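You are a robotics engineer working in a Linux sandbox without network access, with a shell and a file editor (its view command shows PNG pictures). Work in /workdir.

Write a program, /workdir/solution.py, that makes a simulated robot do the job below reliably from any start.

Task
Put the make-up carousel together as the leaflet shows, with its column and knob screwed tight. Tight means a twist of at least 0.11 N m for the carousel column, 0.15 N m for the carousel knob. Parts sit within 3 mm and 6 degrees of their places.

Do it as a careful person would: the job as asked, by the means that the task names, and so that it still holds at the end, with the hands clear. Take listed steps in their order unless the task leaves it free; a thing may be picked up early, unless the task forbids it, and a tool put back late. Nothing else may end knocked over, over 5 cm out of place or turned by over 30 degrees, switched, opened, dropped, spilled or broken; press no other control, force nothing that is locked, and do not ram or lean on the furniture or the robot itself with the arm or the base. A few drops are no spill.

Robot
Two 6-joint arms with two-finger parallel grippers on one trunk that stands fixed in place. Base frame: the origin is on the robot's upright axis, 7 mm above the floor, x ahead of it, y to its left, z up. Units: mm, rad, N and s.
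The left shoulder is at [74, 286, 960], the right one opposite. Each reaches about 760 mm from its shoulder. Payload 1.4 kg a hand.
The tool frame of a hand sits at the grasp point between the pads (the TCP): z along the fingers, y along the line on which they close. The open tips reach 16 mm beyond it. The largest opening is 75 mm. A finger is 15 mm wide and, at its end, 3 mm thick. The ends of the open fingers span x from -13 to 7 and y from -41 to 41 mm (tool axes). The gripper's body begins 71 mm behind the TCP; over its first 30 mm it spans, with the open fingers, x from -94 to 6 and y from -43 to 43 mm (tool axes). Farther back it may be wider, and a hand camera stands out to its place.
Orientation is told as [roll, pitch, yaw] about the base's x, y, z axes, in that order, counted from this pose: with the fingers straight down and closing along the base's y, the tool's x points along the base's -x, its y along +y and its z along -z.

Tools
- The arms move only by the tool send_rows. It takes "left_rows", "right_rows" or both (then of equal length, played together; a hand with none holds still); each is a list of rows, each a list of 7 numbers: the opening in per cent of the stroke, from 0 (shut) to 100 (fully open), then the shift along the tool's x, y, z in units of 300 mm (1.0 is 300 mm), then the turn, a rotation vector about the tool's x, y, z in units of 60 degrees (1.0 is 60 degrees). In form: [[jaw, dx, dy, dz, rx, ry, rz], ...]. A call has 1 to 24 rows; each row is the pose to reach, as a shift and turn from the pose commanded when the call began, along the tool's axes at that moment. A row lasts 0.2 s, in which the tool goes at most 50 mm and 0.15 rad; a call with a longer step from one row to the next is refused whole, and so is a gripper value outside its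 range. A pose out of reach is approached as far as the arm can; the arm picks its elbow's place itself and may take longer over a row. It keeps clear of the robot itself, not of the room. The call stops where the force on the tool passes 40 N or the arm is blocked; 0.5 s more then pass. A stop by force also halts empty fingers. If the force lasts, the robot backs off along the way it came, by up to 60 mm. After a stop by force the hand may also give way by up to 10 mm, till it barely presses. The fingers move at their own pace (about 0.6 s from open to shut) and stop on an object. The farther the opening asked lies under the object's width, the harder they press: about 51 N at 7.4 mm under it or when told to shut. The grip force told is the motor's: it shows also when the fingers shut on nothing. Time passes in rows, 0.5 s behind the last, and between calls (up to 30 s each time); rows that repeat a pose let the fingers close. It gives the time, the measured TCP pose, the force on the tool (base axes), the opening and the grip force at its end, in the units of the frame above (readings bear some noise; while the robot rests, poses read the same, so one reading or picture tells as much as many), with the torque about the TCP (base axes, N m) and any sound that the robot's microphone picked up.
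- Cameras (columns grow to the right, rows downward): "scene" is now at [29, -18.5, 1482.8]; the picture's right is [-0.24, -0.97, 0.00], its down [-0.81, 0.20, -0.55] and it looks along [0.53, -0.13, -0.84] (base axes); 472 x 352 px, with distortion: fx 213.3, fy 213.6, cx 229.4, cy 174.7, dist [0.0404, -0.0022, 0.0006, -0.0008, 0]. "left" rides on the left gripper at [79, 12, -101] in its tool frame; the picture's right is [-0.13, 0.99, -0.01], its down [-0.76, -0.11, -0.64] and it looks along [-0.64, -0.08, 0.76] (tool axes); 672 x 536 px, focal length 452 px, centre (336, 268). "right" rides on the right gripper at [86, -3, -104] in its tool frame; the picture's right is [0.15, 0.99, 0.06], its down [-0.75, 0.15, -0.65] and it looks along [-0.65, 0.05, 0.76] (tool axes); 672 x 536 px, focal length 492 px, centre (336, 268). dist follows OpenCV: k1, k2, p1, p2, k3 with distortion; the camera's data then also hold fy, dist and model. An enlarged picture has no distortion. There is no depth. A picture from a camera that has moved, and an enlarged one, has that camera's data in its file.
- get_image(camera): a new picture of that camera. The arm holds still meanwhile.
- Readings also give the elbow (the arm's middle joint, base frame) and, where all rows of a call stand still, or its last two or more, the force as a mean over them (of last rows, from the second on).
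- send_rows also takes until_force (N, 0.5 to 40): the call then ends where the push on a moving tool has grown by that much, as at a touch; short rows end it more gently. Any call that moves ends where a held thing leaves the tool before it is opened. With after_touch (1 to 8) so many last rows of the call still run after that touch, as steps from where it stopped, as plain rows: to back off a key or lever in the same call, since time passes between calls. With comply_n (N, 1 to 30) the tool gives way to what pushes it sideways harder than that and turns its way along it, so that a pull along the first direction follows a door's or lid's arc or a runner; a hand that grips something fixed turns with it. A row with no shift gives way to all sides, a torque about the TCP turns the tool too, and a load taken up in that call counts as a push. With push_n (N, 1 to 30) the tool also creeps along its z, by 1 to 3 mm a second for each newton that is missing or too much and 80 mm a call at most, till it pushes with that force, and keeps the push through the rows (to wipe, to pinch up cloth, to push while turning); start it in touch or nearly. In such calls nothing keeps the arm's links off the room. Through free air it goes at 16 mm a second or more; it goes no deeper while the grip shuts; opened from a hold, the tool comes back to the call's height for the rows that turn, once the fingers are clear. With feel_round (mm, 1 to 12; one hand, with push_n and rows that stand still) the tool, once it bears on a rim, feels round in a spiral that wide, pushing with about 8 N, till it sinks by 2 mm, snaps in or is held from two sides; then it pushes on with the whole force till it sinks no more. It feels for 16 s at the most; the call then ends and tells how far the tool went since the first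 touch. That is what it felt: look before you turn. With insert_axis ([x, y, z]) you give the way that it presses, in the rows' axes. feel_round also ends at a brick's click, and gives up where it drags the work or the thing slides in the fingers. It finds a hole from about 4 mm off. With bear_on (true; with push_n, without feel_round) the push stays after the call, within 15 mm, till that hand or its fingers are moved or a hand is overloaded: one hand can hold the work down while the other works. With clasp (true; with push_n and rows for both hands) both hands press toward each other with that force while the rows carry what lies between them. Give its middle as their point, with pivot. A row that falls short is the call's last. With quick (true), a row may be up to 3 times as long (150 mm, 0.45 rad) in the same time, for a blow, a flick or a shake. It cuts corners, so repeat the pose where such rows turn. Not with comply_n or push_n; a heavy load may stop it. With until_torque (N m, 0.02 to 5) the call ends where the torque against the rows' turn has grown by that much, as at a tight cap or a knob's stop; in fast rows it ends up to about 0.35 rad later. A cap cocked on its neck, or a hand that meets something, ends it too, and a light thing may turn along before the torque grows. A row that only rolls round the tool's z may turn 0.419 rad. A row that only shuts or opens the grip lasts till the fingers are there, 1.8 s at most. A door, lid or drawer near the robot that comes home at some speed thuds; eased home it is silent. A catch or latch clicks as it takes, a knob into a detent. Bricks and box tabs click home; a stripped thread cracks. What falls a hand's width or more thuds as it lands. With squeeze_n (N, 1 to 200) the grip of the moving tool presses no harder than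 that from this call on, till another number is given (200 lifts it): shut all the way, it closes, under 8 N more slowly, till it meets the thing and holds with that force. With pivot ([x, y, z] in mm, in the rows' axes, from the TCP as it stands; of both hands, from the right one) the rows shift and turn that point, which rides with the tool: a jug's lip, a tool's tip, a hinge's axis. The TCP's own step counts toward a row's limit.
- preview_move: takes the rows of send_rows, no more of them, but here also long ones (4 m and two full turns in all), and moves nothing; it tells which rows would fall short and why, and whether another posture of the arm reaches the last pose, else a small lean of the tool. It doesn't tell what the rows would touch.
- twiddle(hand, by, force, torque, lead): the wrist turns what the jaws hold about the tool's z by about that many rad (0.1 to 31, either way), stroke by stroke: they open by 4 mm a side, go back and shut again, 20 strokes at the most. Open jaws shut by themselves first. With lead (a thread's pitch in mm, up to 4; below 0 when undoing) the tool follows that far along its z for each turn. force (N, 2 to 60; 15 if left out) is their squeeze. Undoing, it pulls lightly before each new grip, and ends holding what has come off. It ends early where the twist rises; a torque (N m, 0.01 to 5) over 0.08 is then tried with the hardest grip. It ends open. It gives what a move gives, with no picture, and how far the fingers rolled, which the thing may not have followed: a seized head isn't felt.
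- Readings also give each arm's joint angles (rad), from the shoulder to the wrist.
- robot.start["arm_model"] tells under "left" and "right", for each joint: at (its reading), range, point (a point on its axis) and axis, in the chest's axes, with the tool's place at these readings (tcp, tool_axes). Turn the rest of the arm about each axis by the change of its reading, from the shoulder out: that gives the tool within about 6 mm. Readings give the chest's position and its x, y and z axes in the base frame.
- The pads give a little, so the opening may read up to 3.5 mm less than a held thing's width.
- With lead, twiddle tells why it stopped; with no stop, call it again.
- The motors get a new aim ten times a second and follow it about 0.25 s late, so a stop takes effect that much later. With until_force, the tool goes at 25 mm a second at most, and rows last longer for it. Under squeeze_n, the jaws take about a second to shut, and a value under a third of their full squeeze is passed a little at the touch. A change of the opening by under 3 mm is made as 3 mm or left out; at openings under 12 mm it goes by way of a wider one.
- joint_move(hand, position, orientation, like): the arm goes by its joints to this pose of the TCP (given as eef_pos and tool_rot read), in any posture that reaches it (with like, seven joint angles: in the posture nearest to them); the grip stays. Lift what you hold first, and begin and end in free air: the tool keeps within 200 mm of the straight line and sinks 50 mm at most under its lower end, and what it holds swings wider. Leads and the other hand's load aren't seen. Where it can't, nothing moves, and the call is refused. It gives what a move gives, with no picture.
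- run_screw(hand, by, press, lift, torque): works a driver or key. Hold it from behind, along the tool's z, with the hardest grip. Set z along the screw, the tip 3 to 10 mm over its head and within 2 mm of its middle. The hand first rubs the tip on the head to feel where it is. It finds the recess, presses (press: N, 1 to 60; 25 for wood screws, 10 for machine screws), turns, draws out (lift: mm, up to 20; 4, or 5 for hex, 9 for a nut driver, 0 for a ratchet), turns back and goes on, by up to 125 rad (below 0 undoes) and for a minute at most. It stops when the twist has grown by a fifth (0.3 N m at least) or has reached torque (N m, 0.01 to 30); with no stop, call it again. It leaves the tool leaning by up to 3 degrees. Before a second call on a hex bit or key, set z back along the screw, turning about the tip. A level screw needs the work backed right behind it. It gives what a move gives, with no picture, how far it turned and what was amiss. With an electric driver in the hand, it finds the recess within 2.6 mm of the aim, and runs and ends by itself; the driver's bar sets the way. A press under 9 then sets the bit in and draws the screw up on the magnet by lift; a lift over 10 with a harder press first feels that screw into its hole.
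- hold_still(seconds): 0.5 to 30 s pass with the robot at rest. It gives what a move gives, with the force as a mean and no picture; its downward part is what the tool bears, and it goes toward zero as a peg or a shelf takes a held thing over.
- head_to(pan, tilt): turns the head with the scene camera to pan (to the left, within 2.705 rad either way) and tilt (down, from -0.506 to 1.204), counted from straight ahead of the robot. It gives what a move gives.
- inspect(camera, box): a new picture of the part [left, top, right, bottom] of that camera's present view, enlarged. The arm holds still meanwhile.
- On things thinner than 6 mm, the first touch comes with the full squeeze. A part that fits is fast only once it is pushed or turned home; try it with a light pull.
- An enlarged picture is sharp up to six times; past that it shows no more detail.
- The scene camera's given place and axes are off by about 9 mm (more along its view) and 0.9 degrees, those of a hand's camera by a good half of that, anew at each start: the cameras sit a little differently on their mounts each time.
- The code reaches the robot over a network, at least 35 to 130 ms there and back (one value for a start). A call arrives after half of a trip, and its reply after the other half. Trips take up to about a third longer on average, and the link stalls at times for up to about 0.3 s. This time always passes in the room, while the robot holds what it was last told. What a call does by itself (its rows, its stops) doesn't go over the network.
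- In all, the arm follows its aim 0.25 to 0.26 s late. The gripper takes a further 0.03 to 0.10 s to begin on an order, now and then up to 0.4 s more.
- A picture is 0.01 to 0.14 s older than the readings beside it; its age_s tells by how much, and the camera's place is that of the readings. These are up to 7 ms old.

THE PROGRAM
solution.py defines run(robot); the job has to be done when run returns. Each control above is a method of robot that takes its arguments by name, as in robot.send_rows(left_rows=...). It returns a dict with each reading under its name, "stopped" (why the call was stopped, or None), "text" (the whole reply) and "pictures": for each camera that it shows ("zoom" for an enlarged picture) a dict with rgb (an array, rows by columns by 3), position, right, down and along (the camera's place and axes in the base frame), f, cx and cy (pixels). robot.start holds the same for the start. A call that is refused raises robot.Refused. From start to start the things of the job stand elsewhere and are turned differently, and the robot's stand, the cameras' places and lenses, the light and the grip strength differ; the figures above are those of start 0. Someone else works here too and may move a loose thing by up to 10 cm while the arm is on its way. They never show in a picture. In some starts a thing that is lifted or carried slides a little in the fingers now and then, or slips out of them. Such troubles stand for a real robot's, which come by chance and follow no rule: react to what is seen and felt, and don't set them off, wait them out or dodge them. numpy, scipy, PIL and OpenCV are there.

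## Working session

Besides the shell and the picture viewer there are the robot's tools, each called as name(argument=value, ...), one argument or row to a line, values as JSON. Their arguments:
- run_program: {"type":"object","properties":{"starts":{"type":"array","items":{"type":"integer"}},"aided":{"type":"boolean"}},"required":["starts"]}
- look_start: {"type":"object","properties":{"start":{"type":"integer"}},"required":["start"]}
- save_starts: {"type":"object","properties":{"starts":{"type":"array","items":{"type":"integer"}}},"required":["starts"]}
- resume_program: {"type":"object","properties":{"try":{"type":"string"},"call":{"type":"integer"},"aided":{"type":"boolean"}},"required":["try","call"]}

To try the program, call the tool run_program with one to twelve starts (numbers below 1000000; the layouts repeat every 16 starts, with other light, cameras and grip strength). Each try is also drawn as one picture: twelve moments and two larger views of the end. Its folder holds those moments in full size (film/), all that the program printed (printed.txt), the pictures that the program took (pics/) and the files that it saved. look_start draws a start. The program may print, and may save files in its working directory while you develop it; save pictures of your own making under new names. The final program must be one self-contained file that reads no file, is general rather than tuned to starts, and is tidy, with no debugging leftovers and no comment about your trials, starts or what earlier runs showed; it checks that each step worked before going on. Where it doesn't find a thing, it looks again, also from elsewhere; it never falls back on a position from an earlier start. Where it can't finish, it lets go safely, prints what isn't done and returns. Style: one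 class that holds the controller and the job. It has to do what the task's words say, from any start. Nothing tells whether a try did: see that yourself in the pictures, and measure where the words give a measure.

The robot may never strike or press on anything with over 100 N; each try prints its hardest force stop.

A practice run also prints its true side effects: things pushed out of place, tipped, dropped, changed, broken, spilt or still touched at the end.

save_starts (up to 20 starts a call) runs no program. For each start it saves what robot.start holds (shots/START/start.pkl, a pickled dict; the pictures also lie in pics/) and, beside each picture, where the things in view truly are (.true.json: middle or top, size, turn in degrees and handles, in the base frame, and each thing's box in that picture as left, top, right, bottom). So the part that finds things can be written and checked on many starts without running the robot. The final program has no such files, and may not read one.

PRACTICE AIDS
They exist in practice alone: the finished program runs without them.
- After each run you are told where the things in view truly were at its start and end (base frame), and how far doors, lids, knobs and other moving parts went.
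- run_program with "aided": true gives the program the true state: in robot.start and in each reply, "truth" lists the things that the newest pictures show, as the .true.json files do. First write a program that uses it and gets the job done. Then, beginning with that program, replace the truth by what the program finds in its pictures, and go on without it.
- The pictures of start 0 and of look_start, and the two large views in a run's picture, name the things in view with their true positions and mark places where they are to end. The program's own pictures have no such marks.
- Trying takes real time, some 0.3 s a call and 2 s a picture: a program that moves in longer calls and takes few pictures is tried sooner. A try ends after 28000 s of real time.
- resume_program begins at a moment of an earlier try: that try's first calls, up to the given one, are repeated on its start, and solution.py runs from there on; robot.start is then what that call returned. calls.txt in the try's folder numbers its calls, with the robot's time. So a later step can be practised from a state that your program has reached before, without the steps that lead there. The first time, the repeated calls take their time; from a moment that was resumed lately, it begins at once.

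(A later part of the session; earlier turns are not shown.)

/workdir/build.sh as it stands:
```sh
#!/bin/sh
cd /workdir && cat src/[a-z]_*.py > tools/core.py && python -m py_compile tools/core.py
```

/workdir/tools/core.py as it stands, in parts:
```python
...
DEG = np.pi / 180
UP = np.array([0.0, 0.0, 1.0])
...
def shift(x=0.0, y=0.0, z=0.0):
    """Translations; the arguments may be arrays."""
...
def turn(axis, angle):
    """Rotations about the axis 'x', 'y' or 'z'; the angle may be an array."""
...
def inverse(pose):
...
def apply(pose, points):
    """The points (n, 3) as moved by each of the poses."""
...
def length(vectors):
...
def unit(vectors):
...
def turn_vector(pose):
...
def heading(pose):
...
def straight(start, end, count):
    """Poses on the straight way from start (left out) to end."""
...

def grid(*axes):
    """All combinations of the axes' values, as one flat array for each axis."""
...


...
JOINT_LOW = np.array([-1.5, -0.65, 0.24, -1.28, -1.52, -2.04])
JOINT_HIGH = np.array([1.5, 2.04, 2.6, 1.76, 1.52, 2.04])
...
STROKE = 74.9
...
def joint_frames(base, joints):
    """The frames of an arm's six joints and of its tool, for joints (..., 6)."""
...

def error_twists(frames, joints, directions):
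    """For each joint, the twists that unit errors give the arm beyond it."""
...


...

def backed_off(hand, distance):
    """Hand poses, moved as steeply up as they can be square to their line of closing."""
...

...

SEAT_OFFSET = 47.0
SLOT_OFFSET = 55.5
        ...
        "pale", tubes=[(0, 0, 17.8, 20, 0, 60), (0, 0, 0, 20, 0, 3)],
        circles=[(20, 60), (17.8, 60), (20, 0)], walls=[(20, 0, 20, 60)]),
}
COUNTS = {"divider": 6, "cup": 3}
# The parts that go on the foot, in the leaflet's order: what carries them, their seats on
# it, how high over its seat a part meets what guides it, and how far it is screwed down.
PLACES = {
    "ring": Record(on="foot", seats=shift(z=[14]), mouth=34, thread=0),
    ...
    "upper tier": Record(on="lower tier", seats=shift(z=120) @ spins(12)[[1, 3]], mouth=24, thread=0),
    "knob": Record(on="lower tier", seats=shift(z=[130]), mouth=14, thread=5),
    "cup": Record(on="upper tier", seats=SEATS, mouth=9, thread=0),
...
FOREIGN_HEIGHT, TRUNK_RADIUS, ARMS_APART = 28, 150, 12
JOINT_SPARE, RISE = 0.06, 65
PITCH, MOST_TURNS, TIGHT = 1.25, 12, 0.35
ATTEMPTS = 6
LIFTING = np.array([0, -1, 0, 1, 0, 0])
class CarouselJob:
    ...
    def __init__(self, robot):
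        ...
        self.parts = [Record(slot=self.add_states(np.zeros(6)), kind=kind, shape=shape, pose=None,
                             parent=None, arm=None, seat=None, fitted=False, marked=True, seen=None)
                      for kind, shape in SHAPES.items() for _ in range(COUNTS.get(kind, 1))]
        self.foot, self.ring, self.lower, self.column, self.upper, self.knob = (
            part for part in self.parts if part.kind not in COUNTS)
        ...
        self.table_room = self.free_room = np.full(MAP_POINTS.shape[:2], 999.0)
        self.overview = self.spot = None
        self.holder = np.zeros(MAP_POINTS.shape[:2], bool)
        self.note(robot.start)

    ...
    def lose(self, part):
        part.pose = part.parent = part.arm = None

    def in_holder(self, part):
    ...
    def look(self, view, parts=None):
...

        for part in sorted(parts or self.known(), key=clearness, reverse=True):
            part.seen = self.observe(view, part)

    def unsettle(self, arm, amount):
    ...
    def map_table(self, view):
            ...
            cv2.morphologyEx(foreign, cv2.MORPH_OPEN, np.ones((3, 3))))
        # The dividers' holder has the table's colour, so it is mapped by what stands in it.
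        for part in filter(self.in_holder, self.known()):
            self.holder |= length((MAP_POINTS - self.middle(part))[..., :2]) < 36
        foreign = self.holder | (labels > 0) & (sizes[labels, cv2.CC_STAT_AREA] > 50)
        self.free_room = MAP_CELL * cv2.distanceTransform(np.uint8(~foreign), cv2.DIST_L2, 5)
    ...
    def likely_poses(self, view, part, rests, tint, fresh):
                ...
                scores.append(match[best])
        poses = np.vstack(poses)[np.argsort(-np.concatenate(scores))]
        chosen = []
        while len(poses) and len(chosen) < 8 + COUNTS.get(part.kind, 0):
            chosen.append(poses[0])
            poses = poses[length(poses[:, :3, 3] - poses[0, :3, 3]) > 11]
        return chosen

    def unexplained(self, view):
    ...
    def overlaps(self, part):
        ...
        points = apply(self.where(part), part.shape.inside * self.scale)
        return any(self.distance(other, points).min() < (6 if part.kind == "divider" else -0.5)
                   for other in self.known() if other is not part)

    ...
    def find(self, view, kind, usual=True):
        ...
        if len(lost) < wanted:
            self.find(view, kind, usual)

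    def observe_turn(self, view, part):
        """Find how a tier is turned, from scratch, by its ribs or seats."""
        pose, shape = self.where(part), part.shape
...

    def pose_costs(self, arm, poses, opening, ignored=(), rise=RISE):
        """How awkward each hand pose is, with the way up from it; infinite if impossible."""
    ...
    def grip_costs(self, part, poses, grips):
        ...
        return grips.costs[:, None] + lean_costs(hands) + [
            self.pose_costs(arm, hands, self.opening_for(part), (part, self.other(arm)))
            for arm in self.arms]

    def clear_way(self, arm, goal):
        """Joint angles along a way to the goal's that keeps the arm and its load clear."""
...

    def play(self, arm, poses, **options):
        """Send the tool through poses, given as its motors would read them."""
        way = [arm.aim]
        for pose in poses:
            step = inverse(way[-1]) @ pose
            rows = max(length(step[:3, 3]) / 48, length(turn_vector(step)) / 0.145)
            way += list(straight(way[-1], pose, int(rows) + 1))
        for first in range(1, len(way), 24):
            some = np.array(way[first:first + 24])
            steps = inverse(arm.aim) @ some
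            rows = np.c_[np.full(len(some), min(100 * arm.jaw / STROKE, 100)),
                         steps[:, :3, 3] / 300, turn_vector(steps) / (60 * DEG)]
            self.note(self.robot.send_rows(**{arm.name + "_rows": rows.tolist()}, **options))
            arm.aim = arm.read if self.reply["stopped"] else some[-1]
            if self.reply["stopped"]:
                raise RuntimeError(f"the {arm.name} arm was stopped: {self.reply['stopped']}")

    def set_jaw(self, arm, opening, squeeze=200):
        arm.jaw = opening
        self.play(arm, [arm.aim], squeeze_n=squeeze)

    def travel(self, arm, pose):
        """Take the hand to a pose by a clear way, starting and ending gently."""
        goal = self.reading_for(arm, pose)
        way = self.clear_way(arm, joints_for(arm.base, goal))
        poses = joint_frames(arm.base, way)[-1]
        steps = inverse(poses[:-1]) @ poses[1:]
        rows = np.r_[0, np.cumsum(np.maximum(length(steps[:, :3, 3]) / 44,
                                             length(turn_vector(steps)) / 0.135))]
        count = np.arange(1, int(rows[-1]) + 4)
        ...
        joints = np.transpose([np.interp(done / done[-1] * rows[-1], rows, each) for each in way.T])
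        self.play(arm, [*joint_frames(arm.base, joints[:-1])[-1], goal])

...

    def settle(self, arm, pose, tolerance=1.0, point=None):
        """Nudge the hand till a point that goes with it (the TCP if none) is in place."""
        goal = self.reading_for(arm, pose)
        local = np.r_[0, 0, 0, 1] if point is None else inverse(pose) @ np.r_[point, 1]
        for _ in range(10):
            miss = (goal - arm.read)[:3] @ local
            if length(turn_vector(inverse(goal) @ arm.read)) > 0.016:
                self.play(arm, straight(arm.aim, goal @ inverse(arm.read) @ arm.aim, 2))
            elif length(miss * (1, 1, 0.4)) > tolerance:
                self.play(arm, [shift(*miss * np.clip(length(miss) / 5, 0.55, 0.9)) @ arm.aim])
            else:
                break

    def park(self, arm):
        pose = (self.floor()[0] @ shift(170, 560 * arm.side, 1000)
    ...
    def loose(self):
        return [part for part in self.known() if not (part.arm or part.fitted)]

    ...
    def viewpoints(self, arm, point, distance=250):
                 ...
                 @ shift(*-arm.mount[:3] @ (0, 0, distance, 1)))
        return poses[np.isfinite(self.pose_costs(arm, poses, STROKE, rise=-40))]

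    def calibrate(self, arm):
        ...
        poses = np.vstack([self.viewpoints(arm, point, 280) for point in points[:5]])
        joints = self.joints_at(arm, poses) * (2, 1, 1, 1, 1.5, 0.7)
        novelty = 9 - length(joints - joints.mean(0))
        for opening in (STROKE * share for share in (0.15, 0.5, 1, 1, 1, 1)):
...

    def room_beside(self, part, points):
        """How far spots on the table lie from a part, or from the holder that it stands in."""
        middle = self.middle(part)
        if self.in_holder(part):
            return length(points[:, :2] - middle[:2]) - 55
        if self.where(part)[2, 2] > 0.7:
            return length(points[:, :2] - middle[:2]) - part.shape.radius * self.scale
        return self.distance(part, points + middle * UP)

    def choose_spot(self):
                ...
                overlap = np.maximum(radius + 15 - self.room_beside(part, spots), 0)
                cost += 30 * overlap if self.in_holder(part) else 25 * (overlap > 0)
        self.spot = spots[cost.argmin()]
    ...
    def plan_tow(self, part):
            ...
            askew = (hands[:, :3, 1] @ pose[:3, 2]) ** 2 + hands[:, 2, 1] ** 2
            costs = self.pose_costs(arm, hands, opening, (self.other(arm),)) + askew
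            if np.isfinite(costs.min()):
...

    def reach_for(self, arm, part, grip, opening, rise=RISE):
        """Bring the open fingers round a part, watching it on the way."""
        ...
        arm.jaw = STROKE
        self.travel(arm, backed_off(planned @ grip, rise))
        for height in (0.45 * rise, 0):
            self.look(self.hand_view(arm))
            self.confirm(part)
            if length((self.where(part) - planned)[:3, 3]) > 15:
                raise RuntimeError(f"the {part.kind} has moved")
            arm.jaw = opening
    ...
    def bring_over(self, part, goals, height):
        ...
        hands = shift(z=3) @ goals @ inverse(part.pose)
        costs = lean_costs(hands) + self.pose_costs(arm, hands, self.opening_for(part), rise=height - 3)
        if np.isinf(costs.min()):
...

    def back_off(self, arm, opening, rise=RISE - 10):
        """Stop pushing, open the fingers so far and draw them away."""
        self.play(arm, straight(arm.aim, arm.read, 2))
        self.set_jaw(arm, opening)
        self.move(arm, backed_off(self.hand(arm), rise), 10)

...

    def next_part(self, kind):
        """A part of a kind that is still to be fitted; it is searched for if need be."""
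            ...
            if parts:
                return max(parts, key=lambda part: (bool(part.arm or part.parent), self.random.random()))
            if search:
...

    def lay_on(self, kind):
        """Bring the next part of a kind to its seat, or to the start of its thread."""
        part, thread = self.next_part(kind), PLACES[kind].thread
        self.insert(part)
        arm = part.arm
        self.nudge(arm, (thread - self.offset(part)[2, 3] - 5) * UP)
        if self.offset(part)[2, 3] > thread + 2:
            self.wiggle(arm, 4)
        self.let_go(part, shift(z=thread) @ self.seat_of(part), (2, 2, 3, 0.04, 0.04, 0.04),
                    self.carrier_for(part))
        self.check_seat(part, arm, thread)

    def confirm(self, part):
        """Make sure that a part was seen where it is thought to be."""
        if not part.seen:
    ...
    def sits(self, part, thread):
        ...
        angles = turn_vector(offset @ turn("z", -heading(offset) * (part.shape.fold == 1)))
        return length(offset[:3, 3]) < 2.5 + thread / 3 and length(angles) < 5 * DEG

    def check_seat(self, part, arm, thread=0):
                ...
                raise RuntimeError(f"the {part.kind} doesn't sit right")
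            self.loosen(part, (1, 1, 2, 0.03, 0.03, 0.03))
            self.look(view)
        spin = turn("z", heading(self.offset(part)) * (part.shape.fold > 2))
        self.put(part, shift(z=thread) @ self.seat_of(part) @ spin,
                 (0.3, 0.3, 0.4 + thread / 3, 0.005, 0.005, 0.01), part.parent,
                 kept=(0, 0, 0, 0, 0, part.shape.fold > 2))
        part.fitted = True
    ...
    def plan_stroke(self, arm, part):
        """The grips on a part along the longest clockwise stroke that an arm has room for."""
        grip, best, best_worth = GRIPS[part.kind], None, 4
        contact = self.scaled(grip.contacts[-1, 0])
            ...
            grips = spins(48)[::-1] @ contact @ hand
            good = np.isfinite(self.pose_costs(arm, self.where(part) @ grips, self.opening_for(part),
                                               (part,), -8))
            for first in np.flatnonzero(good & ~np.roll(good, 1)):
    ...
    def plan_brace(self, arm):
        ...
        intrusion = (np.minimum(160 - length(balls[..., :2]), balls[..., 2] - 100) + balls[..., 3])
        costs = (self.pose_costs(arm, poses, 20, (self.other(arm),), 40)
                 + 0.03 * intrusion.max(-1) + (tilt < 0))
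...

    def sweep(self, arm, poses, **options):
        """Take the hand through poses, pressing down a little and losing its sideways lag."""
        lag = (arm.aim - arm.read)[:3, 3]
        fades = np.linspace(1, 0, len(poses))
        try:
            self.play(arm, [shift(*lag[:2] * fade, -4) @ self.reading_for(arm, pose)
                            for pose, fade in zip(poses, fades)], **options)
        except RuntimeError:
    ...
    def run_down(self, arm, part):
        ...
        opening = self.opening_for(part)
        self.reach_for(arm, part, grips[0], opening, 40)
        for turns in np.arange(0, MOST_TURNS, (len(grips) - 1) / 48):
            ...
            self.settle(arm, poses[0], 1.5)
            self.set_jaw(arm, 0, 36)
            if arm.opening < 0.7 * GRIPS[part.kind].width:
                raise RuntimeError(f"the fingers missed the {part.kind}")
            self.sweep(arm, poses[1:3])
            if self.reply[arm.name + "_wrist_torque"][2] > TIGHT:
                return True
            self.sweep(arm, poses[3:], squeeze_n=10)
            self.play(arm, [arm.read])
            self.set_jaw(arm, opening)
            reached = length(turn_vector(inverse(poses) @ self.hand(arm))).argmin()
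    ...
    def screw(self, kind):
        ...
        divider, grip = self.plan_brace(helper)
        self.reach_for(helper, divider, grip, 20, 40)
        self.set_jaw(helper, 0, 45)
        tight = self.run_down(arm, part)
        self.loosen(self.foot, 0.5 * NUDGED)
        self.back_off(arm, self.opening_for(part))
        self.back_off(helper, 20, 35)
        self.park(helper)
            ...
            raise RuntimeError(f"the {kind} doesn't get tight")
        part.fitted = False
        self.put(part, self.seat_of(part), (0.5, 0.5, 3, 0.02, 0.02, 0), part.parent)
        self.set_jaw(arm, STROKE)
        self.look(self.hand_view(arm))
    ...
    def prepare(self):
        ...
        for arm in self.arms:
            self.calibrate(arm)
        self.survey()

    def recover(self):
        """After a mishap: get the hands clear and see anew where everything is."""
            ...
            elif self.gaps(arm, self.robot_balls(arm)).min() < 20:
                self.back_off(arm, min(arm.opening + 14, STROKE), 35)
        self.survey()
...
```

```bash
cd /workdir
cat > tmp/e1.py <<'E'
import sys; sys.path.insert(0,'tools')
from ed import *
# ---- geometry
sub('''def error_twists(''','''def within_reach(base, tool):
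    """A tool pose, or one near it if the joints don't allow that."""
    joints = joints_for(base, tool)
    joints += max(JOINT_LOW[2] - joints[2], 0) * np.array([0, -0.49, 1, -0.51, 0, 0])
    return joint_frames(base, joints.clip(JOINT_LOW, JOINT_HIGH))[-1]


def error_twists(''')
redef('backed_off','''
def backed_off(hand, away):
    """Hand poses, drawn away by (up, back): square to their line of closing, and along the fingers."""
    closing = hand[..., :3, 1]
    out = hand.copy()
    out[..., :3, 3] += away[0] * unit(UP - closing * closing[..., 2:]) - away[1] * hand[..., :3, 2]
    return out
''')
sub('''SEAT_OFFSET = 47.0''','''def holder_edges():
    edges = [segment_edge(start + (z,), (100, 30, z), 4)
             for start in ((-100, 30), (100, -30)) for z in (0, 8)]
    return edges + [segment_edge((x, -30, 22), (x, 30, 22), 9)
                    for x in np.r_[HOLDER_SLOTS + 1.75, HOLDER_SLOTS + 5.15]]


HOLDER_SLOTS = np.arange(-85, 86, 34)
SEAT_OFFSET = 47.0''')
sub('''walls=[(20, 0, 20, 60)]),
''','''walls=[(20, 0, 20, 60)]),
    "holder": make_shape(
        "wood", boxes=[(0, -100, -30, 0, 100, 30, 8)]
        + [(0, x - 5.15, -30, 7, x + 5.15, 30, 22) for x in HOLDER_SLOTS],
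        marks=holder_edges(), fold=2),
''')
# ---- estimate
sub('''JOINT_SPARE, RISE = 0.06, 65''','''JOINT_SPARE, RISE = 0.06, 65
ABOVE, BEHIND = np.array([1, 0]), np.array([0.1, 1])''')
sub('''self.foot, self.ring, self.lower, self.column, self.upper, self.knob = (''','''self.foot, self.ring, self.lower, self.column, self.upper, self.knob, self.holder = (''')
sub('''        self.holder = np.zeros(MAP_POINTS.shape[:2], bool)
''','')
sub('''        # The dividers' holder has the table's colour, so it is mapped by what stands in it.
        for part in filter(self.in_holder, self.known()):
            self.holder |= length((MAP_POINTS - self.middle(part))[..., :2]) < 36
        foreign = self.holder | (labels > 0)''','''        foreign = (labels > 0)''')
sub('''        return any(self.distance(other, points).min() < (6 if part.kind == "divider" else -0.5)
                   for other in self.known() if other is not part)''','''        return any(self.distance(other, points).min() < (6 if part.kind == "divider" else -0.5)
                   for other in self.known() if other not in (part, self.holder))''')
sub('''    def observe_turn(''','''    def find_holder(self, view):
        """Search for the holder under the dividers that stand in it."""
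        poses = np.array([self.where(part) for part in self.known() if self.in_holder(part)])
        if self.holder.seen or len(poses) < 3:
            return
        self.lose(self.holder)
        camera, shape = inverse(self.locate_camera(view)[0]), self.holder.shape
        guess = (shift(*np.median(poses[:, :2, 3], 0))
                 @ turn("z", np.angle(-np.exp(2j * heading(poses)).sum()) / 2))
        x, y, yaw = grid(np.arange(-50, 51, 2), np.arange(-26, 27, 2), np.arange(-14, 15, 1.5) * DEG)
        poses = guess @ turn("z", yaw) @ shift(x, y)
        eye = inverse(camera @ guess)[:3, 3] / self.scale
        edges = shape.edges[~hidden_by_part(shape, shape.edges[:, :3], eye, -0.4)]
        masked = Record(**{**vars(view),
                           "fields": {0: edge_field(view, 0) * self.unexplained(view)[..., None]}})
        poses = poses[np.argsort(-edge_match(masked, edges * self.scale, camera @ poses, 1.5))]
        fits = []
        for pose in spaced(poses, 6, 8):
            self.put(self.holder, pose, (2, 2, 0.02, 0.001, 0.001, 0.02))
            fits.append((self.fit(view, self.holder, sighted=True), pose))
        fit, pose = max(fits, key=lambda pair: pair[0].score if pair[0] else 0)
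        self.put(self.holder, pose, (30, 30, 0.02, 0.001, 0.001, 0.2))
        if fit and fit.score > GOOD_FIT:
            self.update(fit)

    def observe_turn(''')
sub('''        poses = np.vstack(poses)[np.argsort(-np.concatenate(scores))]
        chosen = []
        while len(poses) and len(chosen) < 8 + COUNTS.get(part.kind, 0):
            chosen.append(poses[0])
            poses = poses[length(poses[:, :3, 3] - poses[0, :3, 3]) > 11]
        return chosen
''','''        poses = np.vstack(poses)[np.argsort(-np.concatenate(scores))]
        return spaced(poses, 11, 8 + COUNTS.get(part.kind, 0))
''')
sub('''def grid(''','''def spaced(poses, distance, count):
    """Up to count of the poses, the first ones that lie so far from each other."""
    chosen = []
    while len(poses) and len(chosen) < count:
        chosen.append(poses[0])
        poses = poses[length((poses - poses[0])[:, :3, 3]) > distance]
    return chosen


def grid(''')
sub('''        for part in sorted(parts or self.known(), key=clearness, reverse=True):
            part.seen = self.observe(view, part)
''','''        parts = sorted(parts or self.known(), key=clearness, reverse=True)
        before, outcomes = self.snapshot(), []
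        # A false first match makes the others fail, so then another part goes first.
        for first in range(3):
            self.revert(before)
            for part in parts[first:] + parts[:first]:
                part.seen = self.observe(view, part)
            seen = [part.seen for part in parts]
            outcomes.append((seen.count(True) - seen.count(False), self.snapshot()))
            if seen.count(False) <= max(seen.count(True) / 3, 1):
                break
        self.revert(max(outcomes, key=lambda outcome: outcome[0])[1])

    def snapshot(self):
        return self.state.copy(), self.covariance.copy(), [dict(vars(part)) for part in self.parts]

    def revert(self, snapshot):
        self.state, self.covariance = snapshot[0].copy(), snapshot[1].copy()
        for part, fields in zip(self.parts, snapshot[2]):
            vars(part).update(fields)
''')
# ---- planning
redef('pose_costs','''
    def pose_costs(self, arm, poses, opening, ignored=()):
        """How awkward each hand pose is; infinite if it is impossible."""
        shape, poses = poses.shape[:-2], poses.reshape(-1, 4, 4)
        balls = self.moving_balls(arm, opening)
        costs, room = np.full(len(poses), np.inf), joint_room(self.joints_at(arm, poses))
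        above_table = (poses[:, 2, :3] @ balls[:, :3].T + poses[:, 2, 3:] > balls[:, 3]).all(1)
        good = np.flatnonzero((room > JOINT_SPARE) & above_table)
        for some in np.array_split(good, 1 + len(good) // 1000):
            gaps = self.gaps(arm, move_balls(poses[some], balls), ignored)
            cost = (3 * np.maximum(0.3 - room[some], 0)
                    + 0.02 * length(np.maximum(np.minimum(2 * balls[:, 3], 10) - gaps, 0)))
            costs[some] = np.where(gaps.min(1) > 0, cost, np.inf)
        return costs.reshape(shape)

    def approach_costs(self, arm, poses, opening, ignored=(), away=RISE * ABOVE):
        """The costs of hand poses with the way to them, at whose start the fingers are wide open."""
        costs = self.pose_costs(arm, poses, opening, ignored)
        for share, width in ((1, STROKE), (0.5, opening), (0.2, opening)):
            good = np.isfinite(costs)
            costs[good] = np.maximum(costs[good], self.pose_costs(
                arm, backed_off(poses[good], share * away), width, ignored))
        return costs
''')
sub('''            self.pose_costs(arm, hands, self.opening_for(part), (part, self.other(arm)))''','''            self.approach_costs(arm, hands, self.opening_for(part), (part, self.other(arm)))''')
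redef('clear_way','''
    def clear_way(self, arm, pose):
        """Joint angles along a way to a hand pose that keeps the arm and its load clear."""
        balls, load = self.moving_balls(arm, max(arm.opening, arm.jaw)), self.held(arm)
        if load:
            skin = np.r_[thinned(np.vstack(load.shape.pieces), 90), load.shape.inside[:20]]
            balls = np.r_[balls, np.c_[apply(load.pose, skin * self.scale), np.full(len(skin), 2)]]
        base = self.floor()[0] @ arm.base
        ends = np.array([arm.joints, joints_for(arm.base, self.reading_for(arm, pose))])
        errors = joints_for(base, np.array([self.hand(arm), pose])) - ends
        share = np.linspace(0, 1, 33)
        eased = share ** 2 * (3 - 2 * share)
        blend = np.c_[1 - eased, eased]
        bumps = np.c_[4 * share * (1 - share), 12 * share * (1 - share) ** 4, 12 * share ** 4 * (1 - share)]
        best = None
        for effort in range(300):
            detour = (np.outer((0.1 * effort, 0, 0), LIFTING) if effort < 8 else best.detour
                      + self.random.normal(0, 0.2, (3, 6)) * (self.random.random((3, 6)) < 0.25))
            way = (blend @ ends + bumps @ detour).clip(JOINT_LOW, JOINT_HIGH)
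            frames = joint_frames(base, way + blend @ errors)
            gaps = self.gaps(arm, np.concatenate(
                [move_balls(frames[-1], balls), arm_balls(frames)], 1)).min(1)
            wanted = np.minimum(gaps[0] + 80 * share, max(gaps[-1], 0) + 80 * (1 - share))
            lack = np.maximum(np.minimum(wanted, 25) - gaps, 0)
            cost = length(lack) + 5 * np.linalg.norm(detour)
            if not best or cost < best.cost:
                best = Record(cost=cost, detour=detour, way=way, lack=lack.max(),
                              clear=(gaps > np.minimum(wanted, 8) - 4).all())
            if best.lack < 2 + effort / 30 and best.clear:
                break
        if not best.clear:
            raise RuntimeError(f"the {arm.name} arm has no clear way")
        return best.way
''')
# ---- moving
redef('play','''
    def play(self, arm, poses, **options):
        """Send the tool through poses, given as its motors would read them."""
        way = [arm.aim]
        for pose in (within_reach(arm.base, pose) for pose in poses):
            step = inverse(way[-1]) @ pose
            rows = max(length(step[:3, 3]) / 48, length(turn_vector(step)) / 0.145)
            way += list(straight(way[-1], pose, int(rows) + 1))
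        for first in range(1, len(way), 24):
            some = np.array(way[first:first + 24])
            steps = inverse(arm.aim) @ some
            rows = np.c_[np.full(len(some), min(100 * arm.jaw / STROKE, 100)),
                         steps[:, :3, 3] / 300, turn_vector(steps) / (60 * DEG)]
            self.note(self.robot.send_rows(**{arm.name + "_rows": rows.tolist()}, **options))
            arm.aim = arm.read if self.reply["stopped"] else some[-1]
            if self.reply["stopped"]:
                raise RuntimeError(f"the {arm.name} arm was stopped: {self.reply['stopped']}")
            if "out of reach" in self.reply["text"] or length((arm.aim - arm.read)[:3, 3]) > 50:
                self.stay(arm)
                raise RuntimeError(f"the {arm.name} arm fell short")

    def stay(self, arm):
        """Make the pose that an arm has got to its aim."""
        arm.aim = arm.read
        position, orientation, like = (self.reply[f"{arm.name}_{reading}"]
                                       for reading in ("eef_pos", "tool_rot", "joint angles"))
        self.note(self.robot.joint_move(hand=arm.name, position=position, orientation=orientation,
                                        like=like))
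''')
sub('''        goal = self.reading_for(arm, pose)
        way = self.clear_way(arm, joints_for(arm.base, goal))
''','''        way = self.clear_way(arm, pose)
''')
sub('''[*joint_frames(arm.base, joints[:-1])[-1], goal])''','''joint_frames(arm.base, joints)[-1])''')
redef('settle','''
    def settle(self, arm, pose, tolerance=1.0, point=None):
        """Nudge the hand till a point that goes with it (the TCP if none) is in place."""
        local = np.r_[0, 0, 0, 1] if point is None else inverse(pose) @ np.r_[point, 1]
        for _ in range(10):
            hand = self.hand(arm)
            miss = (pose - hand)[:3] @ local
            if length(turn_vector(inverse(pose) @ hand)) > 0.016:
                self.move(arm, pose, 3)
            elif length(miss * (1, 1, 0.4)) > tolerance:
                self.play(arm, [shift(*miss * np.clip(length(miss) / 5, 0.55, 0.9)) @ arm.aim])
            else:
                break
''')
# ---- handling
sub('''return [part for part in self.known() if not (part.arm or part.fitted)]''','''return [part for part in self.known() if not (part.arm or part.fitted or part is self.holder)]''')
sub('''            self.find(view, kind, usual)
        self.map_table(view)
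''','''            self.find(view, kind, usual)
        self.find_holder(view)
        self.map_table(view)
''')
sub('''self.pose_costs(arm, poses, STROKE, rise=-40)''','''self.approach_costs(arm, poses, STROKE, away=-40 * ABOVE)''')
sub('''        joints = self.joints_at(arm, poses) * (2, 1, 1, 1, 1.5, 0.7)
''','''        elbows = self.joints_at(arm, poses)[:, 2]
        poses = poses[elbows >= min(np.median(elbows), 0.9)]
        joints = self.joints_at(arm, poses) * (2, 1, 1, 1, 1.5, 0.7)
''')
redef('room_beside','''
    def room_beside(self, part, points):
        """How far spots on the table lie from a part."""
        middle = self.middle(part)
        if self.where(part)[2, 2] > 0.7 and len(part.shape.tubes):
            return length(points[:, :2] - middle[:2]) - part.shape.radius * self.scale
        return self.distance(part, points + middle * UP)
''')
sub('''                cost += 30 * overlap if self.in_holder(part) else 25 * (overlap > 0)''','''                cost += 30 * overlap if part.kind in ("holder", "divider") else 25 * (overlap > 0)''')
sub('''costs = self.pose_costs(arm, hands, opening, (self.other(arm),)) + askew''','''costs = self.approach_costs(arm, hands, opening, (self.other(arm),)) + askew''')
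sub('''part, grip, opening, rise=RISE):''','''part, grip, opening, away=RISE * ABOVE):''')
sub('''backed_off(planned @ grip, rise))
        for height in (0.45 * rise, 0):''','''backed_off(planned @ grip, away))
        for share in (0.45, 0):''')
sub('''            arm.jaw = opening
            pose = backed_off(self.where(part) @ grip, height)
''','''            if share:
                self.set_jaw(arm, opening)
            pose = backed_off(self.where(part) @ grip, share * away)
''')
sub('''costs = lean_costs(hands) + self.pose_costs(arm, hands, self.opening_for(part), rise=height - 3)''','''costs = lean_costs(hands) + self.approach_costs(arm, hands, self.opening_for(part),
                                                        away=(RISE - 6) * ABOVE)''')
sub('''opening, rise=RISE - 10):''','''opening, away=(RISE - 5) * ABOVE):''')
sub('''backed_off(self.hand(arm), rise), 10)''','''backed_off(self.hand(arm), away), 10)''')
# ---- fitting
redef('insert','''
    def lower_to(self, part, height, lean=None):
        """Lower a held part gently to a height over its seat; False if it sticks before.

        With a lean, it is kept in line with a spot that far from the seat's middle.
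        """
        def offset():
            return (self.where(part) - self.seat_of(part))[:3, 3]

        aim = offset()[2]
        while offset()[2] > height:
            if aim < offset()[2] - 9:
                return False
            step = np.clip(offset()[2] - height, 2.5, 2.5 if lean is not None else 8)
            aside = (0, 0) if lean is None else np.clip(0.6 * (lean - offset())[:2], -1.2, 1.2)
            self.nudge(part.arm, np.r_[aside, -step])
            aim -= step
        return True

    def watch(self, part):
        """See how a held part and what is to carry it stand to each other."""
        self.check_hold(part)
        self.look(self.head_view(self.middle(part)), [part, self.carrier_for(part)])

    def insert(self, part):
        """Lower a held part from above into its seat; where it sticks, lift it and give False."""
        arm, place = part.arm, PLACES[part.kind]
        mouth, plate = place.mouth * self.scale, part.kind == "divider"
        # A divider comes down clear of the hub, then finds its slot by leaning on it.
        outward = unit(self.where(self.carrier_for(part))[:3, :2] @ part.seat[:2, 3]) * plate
        for spare, tolerance in ((13, 1.5), (5, 0.8)):
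            self.watch(part)
            self.steer(part, shift(*2 * outward + (mouth + spare) * UP) @ self.seat_of(part), tolerance)
        if plate:
            self.nudge(arm, -2.5 * outward)
        self.lower_to(part, mouth + 0.5, -outward)
        for height, radii in ((mouth - 6, (3, 6)), (place.thread + 2.5, (3,))):
            # Circling would only spin the tier under a divider.
            for radius in () if plate else radii:
                if not self.lower_to(part, height):
                    self.wiggle(arm, radius)
            if not self.lower_to(part, height):
                break
        self.loosen(self.foot, 0.5 * NUDGED)
        if self.offset(part)[2, 3] < place.thread + 4:
            return True
        self.steer(part, shift(z=mouth + 15 - self.offset(part)[2, 3]) @ self.where(part), pace=5)
        self.loosen(part, 0.5 * SLIPPED, self.hand(arm))
        return False
''')
redef('lay_on','''
    def lay_on(self, kind):
        """Bring the next part of a kind to its seat, or to the start of its thread."""
        part, place = self.next_part(kind), PLACES[kind]
        carrier, seats = self.carrier_for(part), self.free_seats(kind)
        if not part.arm:
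            self.take(part, self.where(carrier) @ seats)
        arm, frame = part.arm, self.where(carrier)
        part.seat = inverse(frame) @ self.bring_over(part, frame @ seats, place.mouth * self.scale + 28)
        if not any(self.insert(part) for _ in range(5)):
            raise RuntimeError(f"the {kind} doesn't go into its seat")
        self.let_go(part, shift(z=place.thread) @ self.seat_of(part), (1, 1, 3, 0.04, 0.04, 0.04), carrier)
        self.check_seat(part, arm, place.thread)
''')
sub('''                return max(parts, key=lambda part: (bool(part.arm or part.parent), self.random.random()))''','''                return max(parts, key=lambda part: (bool(part.arm or part.parent), not self.in_slot(part),
                                                    self.random.random()))''')
sub('''    def next_part(self, kind):''','''    def in_slot(self, part):
        """Whether a divider is in a slot of the holder; gripping it may topple those beside it."""
        if self.holder.pose is None or not self.in_holder(part):
            return False
        along = (inverse(self.where(self.holder)) @ self.where(part))[0, 3] / self.scale
        return abs(along - HOLDER_SLOTS).min() < 3.5

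    def next_part(self, kind):''')
sub('''            self.loosen(part, (1, 1, 2, 0.03, 0.03, 0.03))
''','''            self.loosen(self.foot, 0.5 * NUDGED)
            self.loosen(part, (1, 1, 2, 0.03, 0.03, 0.03))
''')
sub('''        return length(offset[:3, 3]) < 2.5 + thread / 3 and length(angles) < 5 * DEG''','''        # A part that is down on a pin is in place, though it hides what it has pushed along.
        weights = (1, 1, 1) if part.kind in COUNTS else (0.2, 0.2, 1)
        return length(offset[:3, 3] * weights) < 2.5 + thread / 3 and length(angles) < 5 * DEG''')
sub('''        spin = turn("z", heading(self.offset(part)) * (part.shape.fold > 2))
''','''        spin = turn("z", heading(self.offset(part)) * (part.shape.fold > 2))
        if part is self.lower:
            self.foot.pose = shift(*(self.where(part) - self.seat_of(part))[:2, 3]) @ self.foot.pose
''')
sub('''seats=shift(z=[130]), mouth=14, thread=5)''','''seats=shift(z=[130]), mouth=14, thread=6)''')
# ---- screwing
sub('''            good = np.isfinite(self.pose_costs(arm, self.where(part) @ grips, self.opening_for(part),
                                               (part,), -8))''','''            poses = shift(z=[[0], [-8]]) @ self.where(part) @ grips
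            good = np.isfinite(self.pose_costs(arm, poses, self.opening_for(part), (part,))).all(0)''')
sub('''costs = (self.pose_costs(arm, poses, 20, (self.other(arm),), 40)''','''costs = (self.approach_costs(arm, poses, 20, (self.other(arm),), RISE * BEHIND)''')
sub('''self.reach_for(arm, part, grips[0], opening, 40)''','''self.reach_for(arm, part, grips[0], opening, 45 * ABOVE)''')
sub('''self.reach_for(helper, divider, grip, 20, 40)''','''self.reach_for(helper, divider, grip, 20, RISE * BEHIND)''')
sub('''self.back_off(helper, 20, 35)''','''self.back_off(helper, 20, RISE * BEHIND)''')
sub('''self.back_off(arm, min(arm.opening + 14, STROKE), 35)''','''self.withdraw(arm)''')
sub('''    def recover(self):''','''    def withdraw(self, arm):
        """Open the fingers a little and draw them away from things, the way that has most room."""
        opening = min(arm.opening + 14, STROKE)
        aways = 50 * np.array([ABOVE, BEHIND, (ABOVE + BEHIND) / 2])
        poses = np.array([[backed_off(self.hand(arm), share * away) for share in (0.3, 0.6, 1)]
                          for away in aways])
        gaps = self.gaps(arm, move_balls(poses, self.moving_balls(arm, opening))).min(2)
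        self.back_off(arm, opening, aways[np.minimum(gaps, 10).sum(1).argmax()])

    def recover(self):''')
sub('''            self.set_jaw(arm, 0, 36)
''','''            self.set_jaw(arm, 0)
''')
sub('''            self.sweep(arm, poses[1:3])
            if self.reply[arm.name + "_wrist_torque"][2] > TIGHT:
                return True
            self.sweep(arm, poses[3:], squeeze_n=10)
            self.play(arm, [arm.read])
''','''            for step in range(2, 6):
                self.sweep(arm, poses[step - 1:step + 1])
                twist = self.reply[arm.name + "_wrist_torque"][2]
                if twist < SNUG:
                    break
                if twist > TIGHT or step == 5:
                    return True
            self.sweep(arm, poses[step:], squeeze_n=10)
            self.relax(arm)
''')
sub('''PITCH, MOST_TURNS, TIGHT = 1.25, 12, 0.35''','''PITCH, MOST_TURNS, SNUG, TIGHT = 1.25, 12, 0.22, 0.42''')
sub('''grip, best, best_worth = GRIPS[part.kind], None, 4''','''grip, best, best_worth = GRIPS[part.kind], None, 6''')
redef('sweep','''
    def sweep(self, arm, poses, **options):
        """Take the hand through poses, pressing down a little and losing its sideways lag."""
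        lag = (arm.aim - arm.read)[:3, 3]
        self.play(arm, [shift(*lag[:2] * fade, -4) @ self.reading_for(arm, pose)
                        for pose, fade in zip(poses, np.linspace(1, 0, len(poses)))], **options)
''')
sub('''            if self.reply["stopped"]:
                raise RuntimeError(f"the {arm.name} arm was stopped''','''            # Fingers that slide round a fitted part are told as having lost it.
            if "held thing" in str(self.reply["stopped"]) and not self.held(arm):
                return
            if self.reply["stopped"]:
                raise RuntimeError(f"the {arm.name} arm was stopped''')
sub('''        self.play(arm, straight(arm.aim, arm.read, 2))
        self.set_jaw(arm, opening)''','''        self.relax(arm)
        self.set_jaw(arm, opening)''')
sub('''    def set_jaw(self''','''    def relax(self, arm):
        self.play(arm, straight(arm.aim, arm.read, 2))

    def set_jaw(self''')
sub('''        part.fitted = False
        self.put(part, self.seat_of(part), (0.5, 0.5, 3, 0.02, 0.02, 0), part.parent)
''','''        self.put(part, self.seat_of(part), (0.5, 0.5, 3, 0.02, 0.02, 0), part.parent)
''')
sub('''        self.look(self.hand_view(arm))
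        self.check_seat(part, arm)
''','''        self.look(self.hand_view(arm))
        self.check_seat(part, arm)
        part.tight = True
''')
sub('''parent=None, arm=None, seat=None, fitted=False, marked=True, seen=None)''','''parent=None, arm=None, seat=None, fitted=False, tight=False,
                             marked=True, seen=None)''')
sub('''        part.pose = part.parent = part.arm = None
''','''        part.pose = part.parent = part.arm = part.seen = None
        part.fitted = part.tight = False
''')
redef('run','''
    def steps_left(self):
        """What is still to be done, in the leaflet's order."""
        steps = [] if self.prepared else [("finding the parts", self.prepare)]
        if not self.foot.fitted:
            steps.append(("placing the foot", self.place_foot))
        for kind, place in PLACES.items():
            for part in self.of_kind(kind):
                if not part.fitted:
                    steps.append((f"fitting the {kind}", self.lay_on, kind))
                if place.thread and not part.tight:
                    steps.append((f"tightening the {kind}", self.screw, kind))
        return steps

    def run(self):
        for _ in range(MOST_STEPS):
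            if not self.steps_left():
                self.persist(self.survey)
            if not (self.steps_left() and self.persist(*self.steps_left()[0][1:])):
                break
        left = ", ".join(step[0] for step in self.steps_left())
        print(f"Not done: {left}." if left else "The carousel is built.")
''')
sub('''ATTEMPTS = 6''','''ATTEMPTS, MOST_STEPS = 6, 40''')
sub('''        self.overview = self.spot = None
''','''        self.overview = self.spot = None
        self.prepared = False
''')
sub('''            self.calibrate(arm)
        self.survey()
''','''            self.calibrate(arm)
        self.survey()
        self.prepared = True
''')
E
python tmp/e1.py && ./build.sh && tail -8 tools/core.py && cat > tmp/h2.py <<'E'
import sys; sys.path.insert(0,'tools')
from off import *
from multiprocessing import Pool
def f(run):
    D,j,v=surveyed(run); t=time.time(); j.find_holder(v); t=time.time()-t; j.map_table(v)
    m=j.middle(j.holder); sc=j.fit(v,j.holder).score
    px=(project(v,apply(inverse(j.locate_camera(v)[0]),m[None]))[0]*1.5).astype(int)
    im=np.pad(overlay(j,v,[j.holder]),((250,250),(300,300),(0,0)))[px[1]+250-110:px[1]+250+110,px[0]+300-200:px[0]+300+200]
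    L=sorted((inverse(j.where(j.holder))@j.where(p))[0,3]/j.scale for p in j.of_kind('divider'))
    print(run,round(t,1),round(sc,2),np.round(L),sum(j.in_slot(p) for p in j.known()))
    del j.enlarged; v.fields={}; v.image=None; pickle.dump(j,open(f'tmp/job{run[9:]}.pkl','wb'))
    return im
save('tmp/a.png',Pool(2).map(f,RUNS),3)
E
python -u tmp/h2.py
```

```text
            if not (self.steps_left() and self.persist(*self.steps_left()[0][1:])):
                break
        left = ", ".join(step[0] for step in self.steps_left())
        print(f"Not done: {left}." if left else "The carousel is built.")


def run(robot):
    CarouselJob(robot).run()
007_start3 0.2 0.56 [-98. -62.  -1.  25.  51.  73.] 1
007_start1 0.2 0.69 [-87. -52. -18.   2.  63.  97.] 3
007_start4 0.2 0.56 [-75. -33.  -4.  26.  67.  97.] 0
007_start2 0.3 0.51 [-71. -39.  -7.  36.  65.  93.] 0
007_start6 0.2 0.55 [-87. -61.  -6.  16.  62.  97.] 2
007_start8 0.2 0.6 [-96. -66. -36.  26.  61.  83.] 1
007_start7 0.2 0.64 [-84. -37.  -3.  18.  38.  86.] 3
007_start9 0.2 0.57 [-94. -61. -18.  17.  42.  75.] 2
007_start10 0.2 0.61 [-85. -67. -40.   9.  64.  86.] 2
007_start12 0.2 0.59 [-84. -37. -16.   4.  40.  86.] 3
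007_start14 0.2 0.59 [-95. -65. -31.  24.  62.  82.] 1multiprocessing.pool.RemoteTraceback: 
"""
Traceback (most recent call last):
  File "/workdir/tmp/h2.py", line 9, in f
    L=sorted((inverse(j.where(j.holder))@j.where(p))[0,3]/j.scale for p in j.of_kind('divider'))
  File "/workdir/tmp/h2.py", line 9, in <genexpr>
    L=sorted((inverse(j.where(j.holder))@j.where(p))[0,3]/j.scale for p in j.of_kind('divider'))
                                         ~~~~~~~^^^
  File "/workdir/tools/core.py", line 858, in where
    return self.locate(part)[0]
           ~~~~~~~~~~~^^^^^^
  File "/workdir/tools/core.py", line 855, in locate
    return self.corrected(carrier @ part.pose, slopes, part.slot)
                          ~~~~~~~~^~~~~~~~~~~
ValueError: matmul: Input operand 1 does not have enough dimensions (has 0, gufunc core with signature (n?,k),(k,m?)->(n?,m?) requires 1)
"""

The above exception was the direct cause of the following exception:

Traceback (most recent call last):
  File "/workdir/tmp/h2.py", line 13, in <module>
    save('tmp/a.png',Pool(2).map(f,RUNS),3)
                     ~~~~~~~~~~~^^^^^^^^
ValueError: matmul: Input operand 1 does not have enough dimensions (has 0, gufunc core with signature (n?,k),(k,m?)->(n?,m?) requires 1)
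```

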